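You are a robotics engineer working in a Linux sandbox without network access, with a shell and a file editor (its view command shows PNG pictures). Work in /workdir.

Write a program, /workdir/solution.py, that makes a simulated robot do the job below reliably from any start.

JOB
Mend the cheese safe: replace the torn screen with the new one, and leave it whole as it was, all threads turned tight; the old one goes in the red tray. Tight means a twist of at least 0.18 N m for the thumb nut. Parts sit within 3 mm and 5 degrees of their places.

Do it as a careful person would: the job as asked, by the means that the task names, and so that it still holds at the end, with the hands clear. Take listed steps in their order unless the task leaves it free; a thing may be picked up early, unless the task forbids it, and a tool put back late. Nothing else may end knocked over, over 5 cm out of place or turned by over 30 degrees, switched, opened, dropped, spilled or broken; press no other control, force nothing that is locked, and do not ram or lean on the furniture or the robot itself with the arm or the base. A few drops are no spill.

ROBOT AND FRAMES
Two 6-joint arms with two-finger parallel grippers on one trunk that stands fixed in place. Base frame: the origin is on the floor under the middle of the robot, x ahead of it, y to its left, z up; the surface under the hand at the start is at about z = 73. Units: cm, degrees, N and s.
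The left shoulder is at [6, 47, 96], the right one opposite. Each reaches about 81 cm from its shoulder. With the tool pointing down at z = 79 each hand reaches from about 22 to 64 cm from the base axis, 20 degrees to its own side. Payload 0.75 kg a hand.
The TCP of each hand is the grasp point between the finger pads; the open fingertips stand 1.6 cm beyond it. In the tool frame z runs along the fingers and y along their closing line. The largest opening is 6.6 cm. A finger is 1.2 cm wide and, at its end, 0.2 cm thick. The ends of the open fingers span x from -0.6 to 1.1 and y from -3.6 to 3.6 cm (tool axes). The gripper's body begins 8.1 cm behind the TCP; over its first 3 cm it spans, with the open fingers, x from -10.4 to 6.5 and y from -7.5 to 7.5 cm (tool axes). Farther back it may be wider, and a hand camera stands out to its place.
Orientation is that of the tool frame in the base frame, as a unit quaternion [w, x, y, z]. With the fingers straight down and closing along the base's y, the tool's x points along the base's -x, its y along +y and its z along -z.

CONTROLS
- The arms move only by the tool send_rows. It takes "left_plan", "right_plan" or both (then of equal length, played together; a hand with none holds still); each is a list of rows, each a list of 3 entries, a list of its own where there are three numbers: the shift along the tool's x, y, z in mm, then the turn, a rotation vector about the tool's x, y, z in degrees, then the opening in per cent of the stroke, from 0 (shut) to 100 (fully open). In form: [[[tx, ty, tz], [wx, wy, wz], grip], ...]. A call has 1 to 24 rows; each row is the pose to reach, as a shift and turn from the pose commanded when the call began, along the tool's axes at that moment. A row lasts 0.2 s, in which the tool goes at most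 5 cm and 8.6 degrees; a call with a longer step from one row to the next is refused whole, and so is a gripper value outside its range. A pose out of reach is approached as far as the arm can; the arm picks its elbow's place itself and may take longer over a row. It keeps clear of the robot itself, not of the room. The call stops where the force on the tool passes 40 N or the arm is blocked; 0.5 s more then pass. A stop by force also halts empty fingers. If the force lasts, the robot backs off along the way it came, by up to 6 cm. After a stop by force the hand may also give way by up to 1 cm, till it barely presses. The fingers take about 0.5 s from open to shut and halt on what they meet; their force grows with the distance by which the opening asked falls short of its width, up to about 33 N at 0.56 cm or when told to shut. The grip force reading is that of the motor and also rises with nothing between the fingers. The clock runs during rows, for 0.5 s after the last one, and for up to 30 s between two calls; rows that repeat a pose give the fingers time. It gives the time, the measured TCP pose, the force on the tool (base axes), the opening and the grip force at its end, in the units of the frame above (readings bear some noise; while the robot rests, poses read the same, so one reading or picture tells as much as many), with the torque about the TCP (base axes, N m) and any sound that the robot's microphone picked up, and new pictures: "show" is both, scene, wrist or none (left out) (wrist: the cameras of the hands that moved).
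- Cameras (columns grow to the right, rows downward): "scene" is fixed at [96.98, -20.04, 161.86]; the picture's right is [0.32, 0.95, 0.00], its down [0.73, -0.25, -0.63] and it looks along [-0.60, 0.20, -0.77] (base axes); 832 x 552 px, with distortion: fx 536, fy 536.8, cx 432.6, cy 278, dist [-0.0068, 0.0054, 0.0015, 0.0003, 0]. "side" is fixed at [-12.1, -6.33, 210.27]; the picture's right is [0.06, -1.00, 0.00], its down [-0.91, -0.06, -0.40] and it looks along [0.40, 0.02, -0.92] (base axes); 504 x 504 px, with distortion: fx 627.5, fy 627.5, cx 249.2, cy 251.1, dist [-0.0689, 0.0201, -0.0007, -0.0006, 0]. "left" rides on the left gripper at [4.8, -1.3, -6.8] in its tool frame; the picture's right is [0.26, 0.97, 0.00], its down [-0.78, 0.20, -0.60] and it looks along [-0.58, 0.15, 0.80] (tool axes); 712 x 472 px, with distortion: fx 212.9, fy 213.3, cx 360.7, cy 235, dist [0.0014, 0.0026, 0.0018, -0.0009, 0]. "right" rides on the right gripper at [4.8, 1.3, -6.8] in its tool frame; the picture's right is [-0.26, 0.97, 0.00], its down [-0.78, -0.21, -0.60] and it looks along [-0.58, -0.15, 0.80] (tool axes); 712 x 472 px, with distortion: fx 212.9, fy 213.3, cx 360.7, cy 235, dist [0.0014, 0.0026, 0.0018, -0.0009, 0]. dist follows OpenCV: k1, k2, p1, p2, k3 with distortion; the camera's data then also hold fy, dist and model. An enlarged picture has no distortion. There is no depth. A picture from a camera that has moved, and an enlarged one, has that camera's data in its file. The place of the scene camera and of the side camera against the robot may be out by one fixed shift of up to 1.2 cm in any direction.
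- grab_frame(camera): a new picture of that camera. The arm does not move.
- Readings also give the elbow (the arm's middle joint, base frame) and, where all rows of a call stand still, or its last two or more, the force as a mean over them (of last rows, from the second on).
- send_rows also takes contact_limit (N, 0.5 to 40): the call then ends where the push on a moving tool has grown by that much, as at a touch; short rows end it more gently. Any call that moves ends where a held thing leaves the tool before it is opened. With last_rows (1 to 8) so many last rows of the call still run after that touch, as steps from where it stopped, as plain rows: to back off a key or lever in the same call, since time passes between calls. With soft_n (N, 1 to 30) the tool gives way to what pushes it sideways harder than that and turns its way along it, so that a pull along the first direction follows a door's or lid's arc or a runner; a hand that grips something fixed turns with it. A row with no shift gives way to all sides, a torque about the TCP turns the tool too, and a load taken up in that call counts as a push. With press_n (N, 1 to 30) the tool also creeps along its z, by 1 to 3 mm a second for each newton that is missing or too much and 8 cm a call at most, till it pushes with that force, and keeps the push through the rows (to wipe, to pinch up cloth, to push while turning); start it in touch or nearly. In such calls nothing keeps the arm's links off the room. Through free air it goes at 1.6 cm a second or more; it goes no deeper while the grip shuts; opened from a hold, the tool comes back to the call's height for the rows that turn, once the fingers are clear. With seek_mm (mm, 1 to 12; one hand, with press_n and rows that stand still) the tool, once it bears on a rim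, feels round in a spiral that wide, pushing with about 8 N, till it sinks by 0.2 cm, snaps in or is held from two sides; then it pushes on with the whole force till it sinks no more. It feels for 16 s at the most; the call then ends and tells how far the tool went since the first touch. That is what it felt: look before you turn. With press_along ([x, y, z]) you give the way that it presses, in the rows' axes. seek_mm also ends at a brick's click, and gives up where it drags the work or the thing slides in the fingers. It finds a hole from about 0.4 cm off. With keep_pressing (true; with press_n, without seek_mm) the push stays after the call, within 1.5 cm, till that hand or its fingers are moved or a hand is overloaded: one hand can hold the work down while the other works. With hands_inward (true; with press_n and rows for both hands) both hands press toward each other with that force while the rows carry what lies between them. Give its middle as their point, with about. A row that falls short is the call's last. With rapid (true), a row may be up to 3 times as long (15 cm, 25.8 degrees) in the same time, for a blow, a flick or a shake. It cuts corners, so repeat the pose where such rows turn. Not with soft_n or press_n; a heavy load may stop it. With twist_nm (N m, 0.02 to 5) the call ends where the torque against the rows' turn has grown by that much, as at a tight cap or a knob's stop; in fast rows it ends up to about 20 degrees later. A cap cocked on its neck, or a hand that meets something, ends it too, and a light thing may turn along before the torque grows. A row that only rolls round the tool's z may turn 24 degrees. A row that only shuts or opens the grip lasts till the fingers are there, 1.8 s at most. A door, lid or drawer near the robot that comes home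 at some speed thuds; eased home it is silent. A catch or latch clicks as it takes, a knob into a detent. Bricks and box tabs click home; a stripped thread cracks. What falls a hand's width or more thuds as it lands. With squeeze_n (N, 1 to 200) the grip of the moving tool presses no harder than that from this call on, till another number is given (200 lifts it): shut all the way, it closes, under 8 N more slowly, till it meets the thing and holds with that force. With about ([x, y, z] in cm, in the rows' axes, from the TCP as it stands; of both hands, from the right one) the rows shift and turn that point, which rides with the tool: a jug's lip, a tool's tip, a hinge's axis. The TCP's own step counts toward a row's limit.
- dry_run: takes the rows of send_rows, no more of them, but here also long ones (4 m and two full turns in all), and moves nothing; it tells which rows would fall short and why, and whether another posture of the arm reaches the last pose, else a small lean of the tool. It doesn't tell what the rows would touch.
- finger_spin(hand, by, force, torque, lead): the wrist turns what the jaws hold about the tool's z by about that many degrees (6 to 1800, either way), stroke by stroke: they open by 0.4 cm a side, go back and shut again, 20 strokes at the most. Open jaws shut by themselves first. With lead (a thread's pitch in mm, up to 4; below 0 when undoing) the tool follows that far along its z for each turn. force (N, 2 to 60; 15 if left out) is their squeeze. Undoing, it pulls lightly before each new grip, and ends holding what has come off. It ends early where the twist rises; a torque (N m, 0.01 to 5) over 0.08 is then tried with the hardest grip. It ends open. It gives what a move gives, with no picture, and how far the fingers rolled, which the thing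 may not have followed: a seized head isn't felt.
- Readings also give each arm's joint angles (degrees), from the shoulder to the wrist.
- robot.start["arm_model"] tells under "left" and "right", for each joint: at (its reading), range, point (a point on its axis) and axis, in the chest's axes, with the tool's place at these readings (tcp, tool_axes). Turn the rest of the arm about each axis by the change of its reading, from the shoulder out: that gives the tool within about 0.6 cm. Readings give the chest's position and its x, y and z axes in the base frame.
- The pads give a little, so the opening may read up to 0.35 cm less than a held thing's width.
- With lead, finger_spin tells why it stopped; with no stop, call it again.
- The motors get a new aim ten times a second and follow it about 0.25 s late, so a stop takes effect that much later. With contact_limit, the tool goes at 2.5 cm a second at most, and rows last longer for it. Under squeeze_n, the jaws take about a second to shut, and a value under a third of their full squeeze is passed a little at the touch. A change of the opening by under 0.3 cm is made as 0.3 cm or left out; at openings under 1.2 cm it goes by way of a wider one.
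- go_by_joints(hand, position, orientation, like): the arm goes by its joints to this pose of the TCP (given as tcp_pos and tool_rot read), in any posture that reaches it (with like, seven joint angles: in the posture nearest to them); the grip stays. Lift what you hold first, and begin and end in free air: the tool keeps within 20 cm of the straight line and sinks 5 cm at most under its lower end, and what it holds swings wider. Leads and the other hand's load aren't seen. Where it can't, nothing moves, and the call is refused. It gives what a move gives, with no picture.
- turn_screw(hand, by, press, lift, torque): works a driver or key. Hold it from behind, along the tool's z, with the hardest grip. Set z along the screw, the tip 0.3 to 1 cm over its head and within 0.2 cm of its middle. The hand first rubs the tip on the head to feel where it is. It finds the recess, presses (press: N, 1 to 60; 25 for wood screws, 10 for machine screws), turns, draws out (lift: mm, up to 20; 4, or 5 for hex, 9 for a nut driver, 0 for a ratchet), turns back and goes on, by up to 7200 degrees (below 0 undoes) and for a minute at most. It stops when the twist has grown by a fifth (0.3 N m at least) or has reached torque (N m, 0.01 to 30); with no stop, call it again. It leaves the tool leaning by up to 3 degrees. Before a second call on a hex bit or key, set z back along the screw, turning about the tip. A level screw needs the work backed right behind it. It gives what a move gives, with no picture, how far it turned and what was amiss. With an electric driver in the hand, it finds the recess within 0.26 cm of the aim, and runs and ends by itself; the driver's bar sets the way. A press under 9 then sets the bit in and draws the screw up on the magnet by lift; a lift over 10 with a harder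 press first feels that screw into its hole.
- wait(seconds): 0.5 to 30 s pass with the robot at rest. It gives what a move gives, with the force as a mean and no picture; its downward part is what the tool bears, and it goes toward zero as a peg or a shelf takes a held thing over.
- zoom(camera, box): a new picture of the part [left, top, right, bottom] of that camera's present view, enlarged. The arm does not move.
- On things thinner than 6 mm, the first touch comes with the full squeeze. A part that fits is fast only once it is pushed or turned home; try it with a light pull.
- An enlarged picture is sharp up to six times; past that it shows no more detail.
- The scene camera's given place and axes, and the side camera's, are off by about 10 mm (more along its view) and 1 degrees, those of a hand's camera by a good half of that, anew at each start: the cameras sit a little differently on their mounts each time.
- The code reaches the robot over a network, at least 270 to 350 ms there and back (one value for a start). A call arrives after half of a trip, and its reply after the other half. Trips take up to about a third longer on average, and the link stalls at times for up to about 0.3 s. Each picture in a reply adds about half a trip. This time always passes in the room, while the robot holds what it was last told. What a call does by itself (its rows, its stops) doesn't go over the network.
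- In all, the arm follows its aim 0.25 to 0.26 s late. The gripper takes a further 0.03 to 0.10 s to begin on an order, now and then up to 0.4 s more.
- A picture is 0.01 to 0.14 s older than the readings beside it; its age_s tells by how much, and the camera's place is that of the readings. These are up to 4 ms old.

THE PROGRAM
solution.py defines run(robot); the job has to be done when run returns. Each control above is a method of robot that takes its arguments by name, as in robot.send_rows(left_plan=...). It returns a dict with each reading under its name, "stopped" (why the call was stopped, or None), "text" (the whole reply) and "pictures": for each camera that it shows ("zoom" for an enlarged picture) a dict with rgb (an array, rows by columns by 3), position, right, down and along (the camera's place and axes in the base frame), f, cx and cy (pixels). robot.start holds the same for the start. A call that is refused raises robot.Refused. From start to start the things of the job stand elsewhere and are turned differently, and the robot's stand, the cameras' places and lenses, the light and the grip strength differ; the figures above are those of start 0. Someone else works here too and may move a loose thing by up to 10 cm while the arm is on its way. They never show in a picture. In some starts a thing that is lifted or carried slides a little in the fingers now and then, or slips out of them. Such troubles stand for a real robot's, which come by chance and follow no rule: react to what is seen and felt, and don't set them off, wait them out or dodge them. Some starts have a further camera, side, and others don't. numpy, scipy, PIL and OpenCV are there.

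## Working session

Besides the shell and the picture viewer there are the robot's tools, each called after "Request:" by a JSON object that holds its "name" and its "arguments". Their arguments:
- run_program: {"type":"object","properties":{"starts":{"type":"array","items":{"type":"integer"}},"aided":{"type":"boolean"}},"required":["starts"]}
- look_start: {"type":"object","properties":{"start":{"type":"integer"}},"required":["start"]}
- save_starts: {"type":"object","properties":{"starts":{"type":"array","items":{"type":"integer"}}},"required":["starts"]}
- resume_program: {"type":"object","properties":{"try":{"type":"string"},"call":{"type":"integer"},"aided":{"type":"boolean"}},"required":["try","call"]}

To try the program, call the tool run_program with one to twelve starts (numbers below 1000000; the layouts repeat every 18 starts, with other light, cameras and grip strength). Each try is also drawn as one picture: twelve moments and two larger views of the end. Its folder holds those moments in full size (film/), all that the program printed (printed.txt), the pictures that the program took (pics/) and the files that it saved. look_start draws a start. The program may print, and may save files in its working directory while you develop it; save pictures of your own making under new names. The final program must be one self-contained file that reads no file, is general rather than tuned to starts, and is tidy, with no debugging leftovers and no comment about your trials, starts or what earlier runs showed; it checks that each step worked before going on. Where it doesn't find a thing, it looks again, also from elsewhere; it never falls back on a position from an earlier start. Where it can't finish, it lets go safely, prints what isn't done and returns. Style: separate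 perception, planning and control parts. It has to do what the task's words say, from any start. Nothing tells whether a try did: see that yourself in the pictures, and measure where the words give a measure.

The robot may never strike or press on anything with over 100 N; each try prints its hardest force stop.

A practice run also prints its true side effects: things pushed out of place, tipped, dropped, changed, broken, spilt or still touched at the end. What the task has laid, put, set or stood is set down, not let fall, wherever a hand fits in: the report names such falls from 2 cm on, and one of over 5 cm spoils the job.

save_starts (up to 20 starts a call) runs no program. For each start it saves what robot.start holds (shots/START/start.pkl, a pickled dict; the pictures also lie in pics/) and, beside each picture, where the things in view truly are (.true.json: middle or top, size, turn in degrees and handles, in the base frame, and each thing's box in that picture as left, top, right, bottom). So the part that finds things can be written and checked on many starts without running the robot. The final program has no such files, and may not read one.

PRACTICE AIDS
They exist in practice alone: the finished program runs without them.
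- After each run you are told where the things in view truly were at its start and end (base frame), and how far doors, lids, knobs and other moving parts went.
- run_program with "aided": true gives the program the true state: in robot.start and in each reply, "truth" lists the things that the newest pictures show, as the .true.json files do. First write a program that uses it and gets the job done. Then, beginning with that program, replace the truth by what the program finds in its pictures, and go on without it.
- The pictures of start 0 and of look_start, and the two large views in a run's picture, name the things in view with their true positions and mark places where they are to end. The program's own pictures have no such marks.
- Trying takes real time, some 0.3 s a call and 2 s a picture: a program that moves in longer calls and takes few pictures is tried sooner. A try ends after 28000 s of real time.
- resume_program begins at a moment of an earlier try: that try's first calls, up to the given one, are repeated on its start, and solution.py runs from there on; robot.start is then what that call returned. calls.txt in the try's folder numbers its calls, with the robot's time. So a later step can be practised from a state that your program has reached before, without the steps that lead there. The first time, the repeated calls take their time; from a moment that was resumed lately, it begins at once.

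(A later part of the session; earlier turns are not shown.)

```bash
cd /workdir; wc -l src/*.py dev/*.py; cat src/a_geometry.py src/b_shapes.py
```

```text
   180 src/a_geometry.py
   177 src/b_shapes.py
   229 src/c_picture.py
   213 src/d_world.py
    81 src/e_search.py
   367 src/f_plan.py
   173 src/g_control.py
   281 src/h_crew.py
   446 src/i_job.py
    28 dev/core.py
    16 dev/ed.py
    32 dev/ex.py
   131 dev/harness.py
    73 dev/lib0.py
   110 dev/old_control.py
     5 dev/short.py
    17 dev/t1.py
    12 dev/t10.py
    20 dev/t11.py
    14 dev/t12.py
    32 dev/t13.py
    21 dev/t14.py
    19 dev/t15.py
    15 dev/t16.py
    22 dev/t17.py
    37 dev/t18.py
    18 dev/t19.py
    22 dev/t2.py
    16 dev/t20.py
    12 dev/t21.py
    13 dev/t22.py
    21 dev/t23.py
     6 dev/t24.py
    10 dev/t25.py
    12 dev/t26.py
    18 dev/t27.py
     9 dev/t28.py
    27 dev/t3.py
    15 dev/t4.py
    37 dev/t5.py
    12 dev/t6.py
    40 dev/t7.py
    18 dev/t8.py
     8 dev/t9.py
    19 dev/v.py
    92 dev/vis0.py
  3176 total
"""Mend the cheese safe: swap its torn screen for the new one and close it up again.

Lengths are in cm, angles in degrees, and a pose is a 4 x 4 matrix. The parts of this file:
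geometry, shapes, perception, planning, control, and the job itself.
"""
from collections import namedtuple
from functools import lru_cache
from itertools import product

import cv2
import numpy as np
from numpy.linalg import inv, norm
from scipy.spatial import ConvexHull
from scipy.spatial.transform import Rotation


class Trouble(Exception):
    """A step could not be done."""


# ======================================================================== geometry

OTHER = {"left": "right", "right": "left"}
UP = np.array([0.0, 0.0, 1.0])


def rot(vector):
    return cv2.Rodrigues(np.radians(np.asarray(vector, float)))[0]


def rot_z(angle):
    return rot([0, 0, angle])


def turn_of(pose):
    """The rotation vector of a pose or a rotation matrix."""
    return np.degrees(Rotation.from_matrix(pose[:3, :3]).as_rotvec())


def frame(rotation=None, origin=(0, 0, 0)):
    pose = np.eye(4)
    if rotation is not None:
        pose[:3, :3] = rotation
    pose[:3, 3] = origin
    return pose


def shift(x=0.0, y=0.0, z=0.0):
    return frame(None, (x, y, z))


def nudge(step):
    """The pose of a shift and a rotation vector."""
    return frame(rot(step[3:]), step[:3])


def step_of(pose):
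    return np.r_[pose[:3, 3], turn_of(pose)]


def apply(pose, points):
    return np.asarray(points, float) @ pose[:3, :3].T + pose[:3, 3]


def blend(a, b, share):
    turn = turn_of(b[:3, :3] @ a[:3, :3].T)
    return frame(rot(turn * share) @ a[:3, :3], a[:3, 3] + share * (b[:3, 3] - a[:3, 3]))


def squared_up(axes):
    u, _, v = np.linalg.svd(np.array(axes, float).T)
    return u @ v


def heading(vector):
    return float(np.degrees(np.arctan2(vector[1], vector[0])))


def wrap(angle, period=360.0):
    return (angle + period / 2) % period - period / 2


def angle_about(axis, a, b):
    """The turn about an axis that takes one vector towards another."""
    return np.degrees(np.arctan2(axis @ np.cross(a, b), a @ b - (a @ axis) * (b @ axis)))


def levelled(pose):
    """The upright pose with the same place and heading."""
    return frame(rot_z(heading(pose[:3, 0])), pose[:3, 3])


def unturned(pose):
    """The pose with the same place and z axis that is the least turned."""
    return frame(Rotation.align_vectors([pose[:3, 2]], [(0, 0, 1)])[0].as_matrix(), pose[:3, 3])


def tilt(pose):
    return float(np.degrees(np.arccos(np.clip(pose[2, 2], -1, 1))))


def pointing(yaw, lean=0.0):
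    """Fingers down, closing across the heading `yaw`, their tips leaning towards that heading."""
    return rot_z(yaw) @ rot([0, 180 - lean, 0])


class Kinematics:
    """One arm's six joints, from the robot's own description."""
    JOINTS = [0, 1, 3, 4, 5, 6]
    GIVE = np.array([0, 0.023, 0.019, 0.05, 0.04, 0.5])

    def __init__(self, start, side):
        model = start["arm_model"][side]
        chest = frame(squared_up(start["chest axes"]), start["chest position"])
        self.home = np.array(model["at"])[self.JOINTS]
        self.limits = np.array(model["range"])[self.JOINTS]
        self.points = apply(chest, np.array(model["point"])[self.JOINTS])
        axes = np.array(model["axis"])[self.JOINTS] @ chest[:3, :3].T
        self.axes = axes / norm(axes, axis=1)[:, None]
        self.tool = chest @ frame(squared_up(model["tool_axes"]), model["tcp"])
        self.shoulder = self.points[1]
        self.wrist = apply(inv(self.tool), self.points[4])

    def chain(self, joints):
        links = [np.eye(4)]
        for axis, point, angle in zip(self.axes, self.points, joints - self.home):
            turn = rot(axis * angle)
            links.append(links[-1] @ frame(turn, point - turn @ point))
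        return links

    def forward(self, joints):
        return self.chain(joints)[-1] @ self.tool

    def jacobian(self, joints):
        links = self.chain(joints)
        tool = links[-1] @ self.tool
        axes = np.array([link[:3, :3] @ axis for link, axis in zip(links, self.axes)])
        points = np.array([apply(link, point) for link, point in zip(links, self.points)])
        return tool, np.vstack([np.radians(np.cross(axes, tool[:3, 3] - points)).T, axes.T])

    def posture(self, pose):
        """The joint angles for a pose, with the elbow up and the wrist bent down."""
        axes, wrist = self.axes, apply(pose, self.wrist) - self.shoulder
        upper, lower = self.points[2] - self.shoulder, self.points[4] - self.points[2]
        bend = (wrist @ wrist - upper @ upper - lower @ lower) / (2 * norm(upper) * norm(lower))
        turns = np.zeros(6)
        turns[0] = angle_about(axes[0], upper + lower, wrist)
        turns[2] = np.degrees(np.arccos(np.clip(bend, -1, 0.998))) - angle_about(axes[2], upper, lower)
        turns[1] = angle_about(axes[1], upper + rot(axes[2] * turns[2]) @ lower, rot(-axes[0] * turns[0]) @ wrist)
        rest = (inv(self.chain(self.home + turns)[-1]) @ pose @ inv(self.tool))[:3, :3]
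        along = rest @ axes[5]
        turns[4] = np.degrees(np.arccos(np.clip(axes[3] @ along, -1, 1))) - angle_about(axes[4], axes[3], axes[5])
        turns[3] = angle_about(axes[3], rot(axes[4] * turns[4]) @ axes[5], along)
        turns[5] = turn_of(rot(-axes[4] * turns[4]) @ rot(-axes[3] * turns[3]) @ rest) @ axes[5]
        return wrap(self.home + turns)

    def inverse(self, pose):
        """The posture, made exact."""
        joints = self.posture(pose)
        tool, jacobian = self.jacobian(joints)
        error = np.r_[pose[:3, 3] - tool[:3, 3], turn_of(pose @ inv(tool))]
        return joints + np.clip(np.linalg.solve(jacobian, error), -0.5, 0.5)

    def refined(self, joints, position):
        """Coarse joint readings, corrected by the finer reading of the tool's position."""
        tool, jacobian = self.jacobian(joints)
        return joints + np.linalg.pinv(jacobian[:3]) @ (position - tool[:3, 3])

    def stretch(self, pose):
        """How far the wrist is from the shoulder."""
        return norm(apply(pose, self.wrist) - self.shoulder)

    def sag(self, joints):
        """How far the soft joints give under the arm's own weight."""
        tool, jacobian = self.jacobian(joints)
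        weight = tool[:3, :3] @ [-1.5, 0, -12]
        levers = -np.degrees(jacobian[2]) - np.cross(jacobian[3:].T, weight)[:, 2]
        return self.GIVE * levers


# ======================================================================== shapes

class Solid:
    """A convex body. One without a colour is never looked for: it only hides what is behind it."""

    def __init__(self, corners, colour=None):
        self.corners, self.colour = np.array(corners, float), colour
        self.middle = self.corners.mean(0)
        hull = ConvexHull(self.corners)
        self.planes = np.unique(hull.equations.round(6), axis=0)
        pairs = [(i, j) for i, around in enumerate(hull.neighbors) for j in around
                 if j > i and norm(hull.equations[i] - hull.equations[j]) > 1e-5]
        self.ends = np.array([self.corners[np.intersect1d(hull.simplices[i], hull.simplices[j])]
                              for i, j in pairs])
        self.sides = hull.equations[np.array(pairs)]
        self.wire = np.vstack([np.linspace(a, b, min(int(norm(b - a) / 1.2) + 2, 16)) for a, b in self.ends])

    def moved(self, pose):
        return Solid(apply(pose, self.corners), self.colour)

    def outline(self, eye, spacing):
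        """Points along the silhouette as seen from `eye`: the columns of an Outline."""
        facing = self.sides @ np.r_[eye, 1] > 0
        rim = facing[:, 0] != facing[:, 1]
        starts, spans = self.ends[rim, 0], self.ends[rim, 1] - self.ends[rim, 0]
        lengths = norm(spans, axis=1)
        counts = np.round(lengths / spacing + 0.2).astype(int)
        which = np.repeat(np.arange(len(counts)), counts)
        shares = (np.arange(len(which)) - (np.cumsum(counts) - counts)[which] + 0.5) / counts[which]
        return (starts[which] + spans[which] * shares[:, None], (spans / lengths[:, None])[which],
                -self.sides[rim, :, :3].sum(1)[which], lengths[which] / counts[which],
                np.full(len(which), self.colour))

    def hides(self, eye, points):
        height = self.planes @ np.r_[eye, 1] + 0.02
        rate = (points - eye) @ self.planes[:, :3].T
        crossing = -height / np.where(abs(rate) < 1e-9, 1e-9, rate)
        enter = np.where(rate < 0, crossing, -np.inf).max(1)
        leave = np.where(rate >= 0, crossing, np.inf).min(1)
        return (enter < leave) & (enter < 1) & (leave > 0)


def box(x, y, z, colour=None, bevel=0.0):
    """A box between the given bounds, with its edges cut back by `bevel`."""
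    corners = np.array([[a, b, c] for a in x for b in y for c in z], float)
    if bevel:
        inward = bevel * np.sign(corners.mean(0) - corners)
        corners = np.vstack([corners + inward * (1 - axis) for axis in np.eye(3)])
    return Solid(corners, colour)


def turned(profile, colour=None, half=0.0):
    """An upright round body from its (radius, height) profile; with `half`, a square one with round corners."""
    angles = np.radians(np.arange(7.5, 360, 15))
    around = np.c_[np.cos(angles), np.sin(angles)]
    return Solid([[*(radius * way + half * np.sign(way)), height] for radius, height in profile for way in around],
                 colour)


def moved(solids, pose):
    return [solid.moved(pose) for solid in solids]


def span(half):
    return -half, half


def marks(colour, weight, points):
    """Places where a thing shows a colour or, with a negative weight, does not."""
    return [(*point, colour, weight / len(points)) for point in points]


def ring(half, height, count=4):
    return [apply(frame(rot_z(turn)), (half, along, height)) for turn in (0, 90, 180, 270)
            for along in np.linspace(-half, half, count, endpoint=False)]


def extent(shape):
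    """A shape's half width and height."""
    top = np.vstack([solid.corners for solid in shape.bulk]).max(0)
    return top[:2].max(), top[2]


def finger_section(side, opening, back, swell=0.0):
    return [[x, side * (opening / 2 + y), FINGER_END - back]
            for x in (-0.23 - 0.324 * back - swell, 0.78 + 0.205 * back + swell)
            for y in (0.01 + 0.085 * back - swell, 0.17 + 0.433 * back + swell)]


@lru_cache(maxsize=None)
def hand(opening):
    """A hand in its tool frame."""
    def finger(side, tip, root, swell=0.0, colour=None):
        return Solid(finger_section(side, opening, tip, swell) + finger_section(side, opening, root, swell), colour)

    seen = [part for side in (-1, 1) for part in (finger(side, 0, 2.6, colour="black"), finger(side, 2.2, 7, 0.1))]
    bulk = [part for side in (-1, 1) for part in (finger(side, 0, 4), finger(side, 4, 9.7, 0.4))]
    return Shape(seen, bulk + HAND_BODY, [])


# What a thing looks like, what must not be hit, and the colours by which it is found.
Shape = namedtuple("Shape", "solids bulk marks")
NOTHING = Shape([], [], [])

TABLE_HEIGHT = 73.0
TABLE = Shape([], [box((0, 100), span(85), (-20, 0))], [])
ROBOT_BEAM = box((-15, 17), span(60), (60, 90))
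FINGER_END, WIDEST = 1.62, 6.6
PADS = shift(0.27, 0, 1.0)
HAND_BODY = [Solid([[x, y, z] for x, z in ((3, -9), (3, -7.4), (5.6, -6.1), (6.6, -7.6), (6.2, -9))
                    for y in span(2.6)]),
             box((-4, 3.5), span(7.5), (-15, -8.1)), box((-11.8, -4), span(2.8), (-15, -8.1)),
             box(span(3.5), span(3.5), (-24, -15))]

# A nut's, the roof's and a screen's frames have their origin in the middle of the underside.
NUT_WIDTH, NUT_MIDDLE, PITCH, THREAD = 2.6, 1.1, 0.1, 0.6
NUT = Shape([turned([(1.22, 0.55), (1.3, 0.62), (1.3, 1.53), (1.22, 1.6)], "brass"),
             turned([(0.68, 0), (0.68, 0.6)], "brass")],
            [box(span(1.2), span(1.2), (0, 1.6))],
            marks("brass", 1, [(0, 0, 1.2), *ring(0.5, 1.2, 1)]) + marks("brass", -1, ring(2.8, 1.2, 2)))

KNOB_WIDTH, KNOB_MIDDLE = 2.7, 3.1
ROOF = Shape([box(span(9.6), span(9.6), (0, 1), "white"), box(span(9.6), span(9.6), (0.99, 1), "white"),
              turned([(1.1, 2.2), (1.35, 2.45), (1.35, 3.7), (1.1, 4.0)], "blue"), turned([(1.1, 1), (0.9, 2.3)])],
             [box(span(9.6), span(9.6), (0, 1)), box(span(1.25), span(1.25), (1, 4))],
             marks("blue", 0.5, [(0, 0, 3)]) + marks("pale", 0.5, ring(5, 1) + ring(8.4, 1))
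             + marks("pale", -0.3, ring(11, 1)) + marks("blue", -0.6, ring(5, 1)))

SCREEN_THICK, SCREEN_HALF, SCREEN_TALL, SCREEN_LIFT = 0.68, 6.84, 12.9, 14.0
SCREEN = Shape([*(box(span(0.34), span(SCREEN_HALF), z, "blue", 0.08) for z in ((0, 1.5), (11.4, 12.9))),
                *(box(span(0.34), y, (0, 12.9), "blue", 0.08) for y in ((-6.84, -5.34), (5.34, 6.84))),
                box(span(0.02), span(5.4), (1.4, 11.5))],
               [box(span(0.34), span(SCREEN_HALF), (0, SCREEN_TALL))], [])

# The other frames have their origin on the table, under the thing's middle.
HOLDER_SLOT = shift(z=1.0)
HOLDER = Shape([box(span(4), span(8.5), (0, 3), "wood", 0.1)], [box(span(4), span(8.5), (0, 3))], [])
FULL_HOLDER = Shape(HOLDER.solids + moved(SCREEN.solids, HOLDER_SLOT), HOLDER.bulk + moved(SCREEN.bulk, HOLDER_SLOT),
                    marks("blue", 0.35, [(0, y, 13.2) for y in range(-6, 7, 2)])
                    + marks("blue", 0.35, [(0, y, z) for y in span(6.1) for z in (5, 8, 11)])
                    + marks("blue", -0.4, [(0, y, z) for y in (-9, 0, 9) for z in (8, 16)])
                    + marks("wood", 0.3, [(x, y, 3) for x in span(2.5) for y in (-7.5, -3, 3, 7.5)]))

TRAY_FLOOR, TRAY_INSIDE = 0.4, 8.7
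TRAY = Shape([turned([(1.15, 0), (1.42, 2.5)], "red", 7.5)], [box(span(9), span(9), (0, 2.5))],
             marks("red", 1, ring(3, 1) + ring(7.6, 1)) + marks("red", -1, ring(10.8, 1)))

POST_TOP, ROOF_TOP, STUD_TOP = 15.2, 16.2, 17.6
ROOF_SEAT = shift(z=POST_TOP)
STUDS = [shift(-7.75, 7.75, ROOF_TOP), shift(7.75, -7.75, ROOF_TOP)]
SLOTS = [frame(rot_z(turn)) @ shift(-7.4, 0, 2.2) for turn in (0, 90, 180, 270)]
STUD = Shape([turned([(0.25, 0), (0.25, STUD_TOP - ROOF_TOP)], "brass")], [], [])
POST = [box((6.9, 8.5), (6.9, 8.5), (2.2, POST_TOP), "white"), box((6.35, 7), (6.35, 7), (2.2, POST_TOP)),
        box((7.8, 8.5), (6.35, 8.5), (2.2, POST_TOP), "white"), box((6.35, 8.5), (7.8, 8.5), (2.2, POST_TOP), "white")]
BARE_STUD = turned([(0.25, -1), (0.25, STUD_TOP - ROOF_TOP)], "brass")
STUD_BULK = [box(span(0.25), span(0.25), (-1, 1.4)).moved(stud) for stud in STUDS]
SAFE_BULK = [box(span(8.8), span(8.8), (0, POST_TOP))] + STUD_BULK
SAFE_FRAME = [box((6.35, 8.5), (6.35, 8.5), (0, POST_TOP)).moved(frame(rot_z(turn)))
              for turn in (0, 90, 180, 270)] + STUD_BULK
ROOF_MARKS = [(x, y, z + POST_TOP, *rest) for x, y, z, *rest in ROOF.marks]
ROOFED_SAFE = Shape(moved(ROOF.solids, ROOF_SEAT) + SAFE_BULK[:1], moved(ROOF.bulk, ROOF_SEAT) + SAFE_BULK, ROOF_MARKS)
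SHUT_SAFE = Shape(ROOFED_SAFE.solids + [part.moved(stud) for stud in STUDS for part in NUT.solids],
                  ROOFED_SAFE.bulk + [part.moved(stud) for stud in STUDS for part in NUT.bulk],
                  ROOF_MARKS + marks("brass", 0.6, [apply(stud, (0, 0, 1.2)) for stud in STUDS]))


@lru_cache(maxsize=None)
def open_safe(empty=None):
    """The safe without its roof, and without the screen of one slot."""
    slots = [slot for index, slot in enumerate(SLOTS) if index != empty]
    solids = [part.moved(slot) for slot in slots for part in SCREEN.solids]
    solids += [part.moved(frame(rot_z(turn))) for turn in (0, 90, 180, 270) for part in POST]
    solids += [BARE_STUD.moved(stud) for stud in STUDS] + [box(span(8.8), span(8.8), (0, 2.2))]
    bars = [apply(slot, (0, y, 12.2)) for slot in slots for y in (-5, -2, 2, 5)]
    return Shape(solids, SAFE_BULK, marks("blue", 1, bars) + marks("blue", -0.5, ring(11, 14.4) + ring(4, 14.4)))
```

```bash
cd /workdir; cat src/c_picture.py src/d_world.py
```

```text
# ======================================================================== perception: pictures

def is_blue(rgb):
    r, g, b = np.moveaxis(rgb, -1, 0)
    return (b > 1.35 * r + 8) & (b > 1.08 * g) & (b > 40)


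def is_brass(rgb):
    r, g, b = np.moveaxis(rgb, -1, 0)
    return (r > 1.2 * b + 10) & (g > 1.1 * b + 6) & (g > 0.45 * r) & (g < 1.08 * r) & (r > 25)


def is_red(rgb):
    r, g, b = np.moveaxis(rgb, -1, 0)
    return (r > 1.3 * g + 10) & (r > 1.25 * b + 10) & (g < 1.3 * b + 8) & (r > 55)


def is_wood(rgb):
    r, g, b = np.moveaxis(rgb, -1, 0)
    return (r > 1.08 * g) & (r > 1.25 * b) & (g > b) & (r > 45)


def is_white(rgb):
    top, low = rgb.max(-1), rgb.min(-1)
    return (top > 70) & (top - low < 0.27 * top)


def is_black(rgb):
    top, low = rgb.max(-1), rgb.min(-1)
    return (top < 75) & (top - low < 0.3 * top + 6)


COLOURS = {"blue": is_blue, "brass": is_brass, "red": is_red, "wood": is_wood, "white": is_white,
           "black": is_black}


class Picture:
    """A camera's picture with its lens and the pose that the robot gives for it."""

    def __init__(self, camera, data, gain=1.0):
        self.camera = camera
        self.rgb = np.asarray(data["rgb"])
        self.set_gain(gain)
        self.size = np.array(self.rgb.shape[1::-1])
        self.focus = np.array([data["f"], data.get("fy", data["f"])], float)
        self.centre = np.array([data["cx"], data["cy"]], float)
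        self.distortion = np.array(data.get("dist", np.zeros(5)), float)
        self.pose = frame(squared_up([data["right"], data["down"], data["along"]]), data["position"])

    def set_gain(self, gain):
        self.smooth = cv2.GaussianBlur(self.rgb.astype(np.float32), (0, 0), 0.7) * np.float32(gain)
        self.brightest = np.full(3, 255.0) * gain

    def project(self, points):
        """Pixels of points given in the camera's frame."""
        depth = np.maximum(points[..., 2], 1e-3)
        x, y = points[..., 0] / depth, points[..., 1] / depth
        k1, k2, p1, p2 = self.distortion[:4]
        rr = np.minimum(x * x + y * y, 8.0)
        gain = 1 + rr * (k1 + rr * k2)
        flat = np.stack([x * gain + 2 * p1 * x * y + p2 * (rr + 2 * x * x),
                         y * gain + p1 * (rr + 2 * y * y) + 2 * p2 * x * y], -1)
        return flat * self.focus + self.centre

    def rays(self, pixels):
        lens = np.array([[self.focus[0], 0, self.centre[0]], [0, self.focus[1], self.centre[1]], [0, 0, 1]])
        flat = cv2.undistortPoints(np.array(pixels, float).reshape(-1, 1, 2), lens, self.distortion)
        return np.c_[flat.reshape(-1, 2), np.ones(len(flat))]

    def inside(self, pixels, margin=4):
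        return ((pixels > margin) & (pixels < self.size - 1 - margin)).all(-1)

    def colours(self, pixels):
        grid = np.clip(pixels, -1e4, 1e4).reshape(len(pixels), -1, 2).astype(np.float32)
        found = cv2.remap(self.smooth, grid[..., 0], grid[..., 1], cv2.INTER_LINEAR,
                          borderMode=cv2.BORDER_REPLICATE)
        return found.reshape(*pixels.shape[:-1], 3)


# ======================================================================== perception: fitting outlines

Outline = namedtuple("Outline", "points along inward length colour")
Fit = namedtuple("Fit", "pose information share count")
EDGE_BLUR = {"red": 0.1, "wood": 0.1, "brass": 0.035}  # for things with rounded or knurled edges


def hidden(solids, eye, points):
    """Which of the points are behind one of the solids."""
    behind = np.zeros(len(points), bool)
    for solid in solids:
        behind |= solid.hides(eye, points)
    return behind


def visible_outline(picture, solids, pose, screens):
    """The sampled outline of a thing at `pose` in the camera's frame, as far as the picture can show it."""
    eye = inv(pose)[:3, 3]
    pieces = [solid.outline(eye, np.clip(4 * norm(solid.middle - eye) / picture.focus[0], 0.12, 0.5))
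              for solid in solids if solid.colour]
    line = Outline(*(np.concatenate(column) for column in zip(*pieces)))
    points = apply(pose, line.points)
    keep = (points[:, 2] > 2) & picture.inside(picture.project(points)) & ~hidden(solids, eye, line.points)
    for other_pose, other_solids in screens:
        back = inv(other_pose)
        keep[keep] = ~hidden(other_solids, back[:3, 3], apply(back, points[keep]))
    return Outline(*(column[keep] for column in line))


def outward_normals(picture, pose, line):
    pixels = picture.project(apply(pose, line.points))
    along = picture.project(apply(pose, line.points + 0.01 * line.along)) - pixels
    normals = np.c_[along[:, 1], -along[:, 0]] / np.maximum(norm(along, axis=1), 1e-9)[:, None]
    inward = picture.project(apply(pose, line.points + 0.01 * line.inward)) - pixels
    return pixels, normals * np.where((inward * normals).sum(1) > 0, -1, 1)[:, None]


def paleness(rgb):
    return (rgb.min(-1) + 10) / (rgb.max(-1) + 10)


def ends_patch(picture, inner, outer, colours):
    """Whether a patch of the colour can end between each pair of inner and outer samples. Brass may glare."""
    good = np.zeros(inner.shape[:-1], bool)
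    for name in np.unique(colours):
        rows, test = colours == name, COLOURS[name]
        good[rows] = test(inner[rows])
        if name != "white":
            good[rows] &= ~test(outer[rows]) | (paleness(outer[rows]) > paleness(inner[rows]) + 0.15)
        if name == "brass":
            within, without = ((rgb[rows] / picture.brightest)[..., :2].min(-1) for rgb in (inner, outer))
            good[rows] |= (within > 0.94) & (without < 0.85)
    return good


def find_edges(picture, pixels, normals, reach, colours):
    """Along each outward normal, the offsets of the strongest edges that end a patch of the colour."""
    steps = np.arange(-np.ceil(reach.max()) - 3, np.ceil(reach.max()) + 3.5)
    lines = pixels[:, None] + steps[None, :, None] * normals[:, None]
    across = np.c_[-normals[:, 1], normals[:, 0]][:, None]
    profile = sum(picture.colours(lines + k * across) for k in (-1.2, 0, 1.2)) / 3
    slope = norm(profile[:, 2:] - profile[:, :-2], axis=2) / 2
    before, middle, after = slope[:, 1:-3], slope[:, 2:-2], slope[:, 3:-1]
    good = (middle >= before) & (middle > after) & (middle > 2.0) & (abs(steps[3:-3]) <= reach[:, None])
    good &= ends_patch(picture, profile[:, 1:-5], profile[:, 6:], colours)
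    bend = np.minimum(before - 2 * middle + after, -1e-6)
    offsets = steps[3:-3] + np.clip(0.5 * (before - after) / bend, -0.5, 0.5)
    strength = np.where(good, middle, 0)
    best = np.argsort(-strength, 1)[:, :3]
    strength = np.take_along_axis(strength, best, 1)
    return np.where(strength > 0.3 * strength[:, :1], np.take_along_axis(offsets, best, 1), 1e3)


def fit_outline(picture, solids, expected, doubt, screens=(), first=None):
    """Refine a thing's pose in the camera's frame by its outline.

    `doubt` is the covariance of `expected`; `screens` lists (pose, solids) of what may hide the thing;
    `first` is a better guess to begin from.
    """
    pose, prior, fit = expected if first is None else first, inv(doubt + 1e-8 * np.eye(6)), None
    for widest in (25, 10, 4, 3) if first is None else (8, 5, 3):
        line = visible_outline(picture, solids, pose, screens)
        if len(line.points) >= 8:
            pixels = picture.project(apply(pose, line.points))
            clear = ~is_black(picture.colours(pixels[:, None])[:, 0]) | (line.colour == "black")
            line = Outline(*(column[clear] for column in line))
        if len(line.points) < 8:
            return None
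        pixels, normals = outward_normals(picture, pose, line)

        def drift(trial):
            return ((picture.project(apply(trial, line.points)) - pixels) * normals).sum(1)

        slopes = np.stack([drift(pose @ nudge(step)) / 0.01 for step in 0.01 * np.eye(6)], 1)
        blur = np.array([EDGE_BLUR.get(colour, 0.02) for colour in line.colour])
        noise = np.hypot(0.3, blur * picture.focus[0] / apply(pose, line.points)[:, 2])
        spread = np.sqrt(np.einsum("ij,jk,ik->i", slopes, doubt, slopes))
        reach = np.minimum(2.5 * spread + 3 * noise + 1.5, widest * np.clip(noise / 0.6, 1, 2))
        edges = find_edges(picture, pixels, normals, reach, line.colour)
        for scale in (0.7, 0.5, 0.35, 0.25, 0.18, 0.18):
            misses = edges - drift(pose)[:, None]
            miss = misses[np.arange(len(misses)), abs(misses).argmin(1)]
            width = np.maximum(scale * reach, 2 * noise)
            weight = line.length / 2.0 / noise ** 2 / (1 + (miss / width) ** 2) ** 2
            information = slopes.T @ (slopes * weight[:, None])
            pull = slopes.T @ (weight * miss) - prior @ step_of(inv(expected) @ pose)
            pose = pose @ nudge(np.linalg.solve(information + prior, pull))
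        close = abs(miss) < 2.5 * noise
        fit = Fit(pose, information, close.mean(), int(close.sum()))
        TRACE(picture, pose, line, close)
    return fit


def rough_poses(picture, solids, expected, doubt, screens=(), count=5):
    """The likeliest few poses of a thing whose place is too uncertain for following its edges."""
    random = np.random.default_rng(0)
    values, vectors = np.linalg.eigh(doubt + 1e-8 * np.eye(6))
    root = vectors * np.sqrt(values)
    line = visible_outline(picture, solids, expected, screens)
    if len(line.points) < 8:
        return []
    share = np.zeros(len(line.points))
    for name in np.unique(line.colour):
        share[line.colour == name] = 1 / np.sqrt((line.colour == name).sum())
    chosen = random.choice(len(share), min(90, len(share)), replace=False, p=share / share.sum())
    line = Outline(*(column[chosen] for column in line))
    normals = outward_normals(picture, expected, line)[1][:, None]

    def scores(draws, gap):
        steps = draws @ root.T
        turns = Rotation.from_rotvec(np.radians(steps[:, 3:])).as_matrix()
        points = np.einsum("nij,pj->pni", turns, line.points) + steps[:, :3]
        pixels = picture.project(apply(expected, points))
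        inner, outer = picture.colours(pixels - gap * normals), picture.colours(pixels + gap * normals)
        tint = norm(inner / (inner.sum(-1, keepdims=True) + 30) - outer / (outer.sum(-1, keepdims=True) + 30),
                    axis=-1)
        good = ends_patch(picture, inner, outer, line.colour) & picture.inside(pixels) & ~is_black(outer)
        return (good * np.minimum(tint / 0.03, 1)).mean(0) - 0.004 * (draws ** 2).sum(1)

    draws = 1.3 * random.standard_normal((5000, 6))
    for gap, scatter in ((5, 0.35), (4, 0.2), (3, 0.1)):
        best = draws[np.argsort(-scores(draws, gap))[:40]]
        draws = np.vstack([best, np.repeat(best, 30, 0) + scatter * random.standard_normal((1200, 6))])
    found = []
    for draw in draws[np.argsort(-scores(draws, 2))[:300]]:
        if len(found) < count and all(norm(draw - other) > 1.0 for other in found):
            found.append(draw)
    return [expected @ nudge(root @ draw) for draw in found]


# ======================================================================== perception: the world

class Belief:
    """A joint Gaussian over named groups of six numbers."""

    def __init__(self):
        self.mean, self.cov, self.slots = np.zeros(0), np.zeros((0, 0)), {}

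    def reset(self, name, spread):
        if name not in self.slots:
            self.slots[name] = np.arange(6) + len(self.mean)
            self.mean, self.cov = np.pad(self.mean, (0, 6)), np.pad(self.cov, (0, 6))
        self.fade(name, np.zeros(6), spread)

    def of(self, name):
        return self.mean[self.slots[name]]

    def spread(self, name):
        return np.sqrt(abs(self.cov.diagonal()[self.slots[name]]))

    def fade(self, name, keep, spread):
        """Keep a share of what is known of a group and let the rest go back to `spread` about zero."""
        at = self.slots[name]
        self.mean[at] *= keep
        self.cov[at] *= keep[:, None]
        self.cov[:, at] *= keep
        self.loosen(name, np.sqrt(1 - keep ** 2) * spread)

    def loosen(self, name, spread):
        at = self.slots[name]
        self.cov[at, at] += np.square(spread)

    def linearise(self, predict, names):
        """A predicted pose and how it is nudged by each number of the named groups."""
        pose = predict(self.mean)
        back, slopes = inv(pose), np.zeros((6, len(self.mean)))
        for index in np.concatenate([self.slots[name] for name in names]):
            if self.cov[index, index] > 0:
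                trial = self.mean.copy()
                trial[index] += 0.01
                slopes[:, index] = step_of(back @ predict(trial)) / 0.01
        return pose, slopes

    def measure(self, slopes, miss, noise):
        """Take in a measurement that missed its prediction by `miss`."""
        doubt = slopes @ self.cov @ slopes.T
        self.learn(slopes, doubt @ np.linalg.solve(doubt + np.diag(noise ** 2), miss), np.diag(noise ** -2))

    def learn(self, slopes, step, information):
        """Take in a fit that moved the predicted pose by `step`."""
        cross = self.cov @ slopes.T
        doubt = slopes @ cross
        self.mean = self.mean + cross @ np.linalg.solve(doubt + 1e-8 * np.eye(6), step)
        self.cov = self.cov - cross @ information @ inv(np.eye(6) + doubt @ information) @ cross.T
        self.cov = (self.cov + self.cov.T) / 2


Sighting = namedtuple("Sighting", "share count slopes step information")
Thing = namedtuple("Thing", "parent pivot pose shape")


class World:
    """Where the hands, the cameras and the things truly are, as far as the pictures have shown.

    Each thing hangs from a parent at a nominal pose, with an unknown nudge about a pivot. Each arm has unknown
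    fixed offsets in its joints, and some play that changes as it moves.
    """
    JOINT_OFFSETS = (1.3, 0.7, 0.7, 3.0, 1.0, 1.8)
    JOINT_PLAY = np.array([0.08, 0.1, 0.12, 0.2, 0.2, 0.2])
    IN_HAND = np.array([0.15, 0.1, 0.15, 1.0, 2.5, 1.0])

    def __init__(self, start):
        self.belief, self.things, self.gains = Belief(), {}, {}
        self.arms = {side: Kinematics(start, side) for side in ("left", "right")}
        self.joints = {side: arm.home for side, arm in self.arms.items()}
        self.openings = {side: start[side + "_opening"] for side in self.arms}
        self.put("table", None, shift(z=TABLE_HEIGHT), (0, 0, 0.4, 0, 0, 0), TABLE)
        for side in self.arms:
            self.belief.reset(side, self.JOINT_OFFSETS)
            self.belief.reset(side + " play", self.JOINT_PLAY)
        self.cameras = list(start["pictures"])
        for camera, data in start["pictures"].items():
            pose = Picture(camera, data).pose
            if camera in self.arms:
                self.put(camera + " camera", camera, inv(self.arms[camera].tool) @ pose,
                         (0.4, 0.4, 0.6, 0.3, 0.3, 0.3))
            else:
                self.put(camera + " camera", None, pose, (0.9, 0.9, 1.3, 0.8, 0.8, 0.8))

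    def put(self, name, parent, pose, spread, shape=None, pivot=None):
        """Begin anew with a thing, at `pose` in its parent's frame."""
        shape = shape or (self.shape(name) if name in self.things else NOTHING)
        pivot = pose if pivot is None else pivot
        self.things[name] = Thing(parent, pivot, inv(pivot) @ pose, shape)
        self.belief.reset(name, spread)

    def hold(self, name, side, pose, spread):
        """Let a thing go along with a hand from now on, at `pose` in its tool frame."""
        self.put(name, side, pose, spread, pivot=PADS)

    def forget(self, name):
        self.things.pop(name, None)

    def root(self, name):
        """What a thing rests on or in that itself stands on the table or is in a hand."""
        if name in self.arms or self.things[name].parent in ("table", *self.arms):
            return name
        return self.root(self.things[name].parent)

    def held(self, side):
        return [name for name, thing in self.things.items() if thing.parent == side and thing.shape.bulk]

    def reshape(self, name, shape):
        self.things[name] = self.things[name]._replace(shape=shape)

    def moved_to(self, side, joints):
        keep = np.exp(-abs(joints - self.joints[side]).max() / 25 - abs(joints - self.joints[side]) / 4)
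        self.belief.fade(side + " play", keep, self.JOINT_PLAY)
        self.joints[side] = joints

    def offsets(self, side, state=None):
        state = self.belief.mean if state is None else state
        return state[self.belief.slots[side]] + state[self.belief.slots[side + " play"]]

    def pose(self, name, state=None):
        if name is None:
            return np.eye(4)
        state = self.belief.mean if state is None else state
        if name in self.arms:
            return self.arms[name].forward(self.joints[name] + self.offsets(name, state))
        thing = self.things[name]
        return self.pose(thing.parent, state) @ thing.pivot @ nudge(state[self.belief.slots[name]]) @ thing.pose

    def within(self, outer, name, state=None):
        """The pose of one thing in another's frame."""
        return inv(self.pose(outer, state)) @ self.pose(name, state)

    def groups(self, name):
        if name is None:
            return set()
        return {name, name + " play"} if name in self.arms else {name} | self.groups(self.things[name].parent)

    def expect(self, outer, name):
        """The pose of one thing in another's frame, its slopes and its covariance."""
        pose, slopes = self.belief.linearise(lambda state: self.within(outer, name, state),
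                                             self.groups(outer) ^ self.groups(name))
        return pose, slopes, slopes @ self.belief.cov @ slopes.T

    def shape(self, name):
        return hand(round(self.openings[name], 2)) if name in self.arms else self.things[name].shape

    def picture(self, camera, data):
        picture = Picture(camera, data, self.gains.get(camera, 1.0))
        if camera in self.arms:
            tool = picture.pose @ inv(self.things[camera + " camera"].pivot)
            self.moved_to(camera, self.arms[camera].inverse(tool))
        return picture

    def balance(self, picture):
        """Set a camera's white balance by the white roof on the safe."""
        points = ring(2, ROOF_TOP) + ring(4, ROOF_TOP) + ring(6, ROOF_TOP, 8)
        pixels = picture.project(apply(self.within(picture.camera + " camera", "safe"), points))
        samples = picture.rgb[tuple(pixels[picture.inside(pixels)].round().astype(int).T[::-1])]
        samples = samples[samples.min(1) > 0.6 * np.percentile(samples.min(1), 90)] if len(samples) else samples
        if len(samples) >= 10:
            self.gains[picture.camera] = 200 / np.median(samples, 0)
            picture.set_gain(self.gains[picture.camera])

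    def match(self, picture, name, search=False):
        """Look for a thing where it is expected. Returns the sighting, or None."""
        camera, solids = picture.camera + " camera", self.shape(name).solids
        expected, slopes, doubt = self.expect(camera, name)
        screens = [(self.within(camera, other), self.shape(other).solids) for other in [*self.things, *self.arms]
                   if other != name and self.shape(other).solids and not (search and self.root(other) == name)]
        guesses = [None] + (rough_poses(picture, solids, expected, doubt, screens) if search else [])
        fits = [fit_outline(picture, solids, expected, doubt, screens, guess) for guess in guesses]
        fit = max(filter(None, fits), key=lambda fit: fit.share * fit.count, default=None)
        if fit:
            step = step_of(inv(expected) @ fit.pose)
            surprise = step @ np.linalg.solve(doubt + 1e-8 * np.eye(6), step)
            SEEN(picture, name, fit, step, surprise)
            if fit.share >= 0.5 and surprise < 60:
                return Sighting(fit.share, fit.count, slopes, step, fit.information)
        return None

    def observe(self, picture, name, search=False):
        """Look for a thing where it is expected and learn from it. Returns the sighting, or None."""
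        return self.accept(self.match(picture, name, search))

    def accept(self, sighting):
        if sighting:
            self.belief.learn(sighting.slopes, sighting.step, sighting.information)
        return sighting

    def track_held(self, picture, name):
        """Follow a held thing, which may have slid or swung round between the pads."""
        side = self.things[name].parent
        pose = self.within(side, name)

        def sighting(swing, slack):
            self.hold(name, side, PADS @ frame(rot([0, swing, 0])) @ inv(PADS) @ pose, slack * self.IN_HAND)
            return self.match(picture, name, search=slack > 1)

        def merit(found):
            return found.share ** 2 * found.count if found else 0

        first = sighting(0, 1)
        if first and first.share > 0.65:
            return self.accept(first)
        ways = [(0, 1), (0, 3)] + [(way * swing, 1) for swing in (6, 12, 20, 30, 45, 60) for way in (-1, 1)]
        return self.accept(sighting(*max(ways, key=lambda way: merit(sighting(*way)) * (1.15 if way == (0, 1) else 1))))
```

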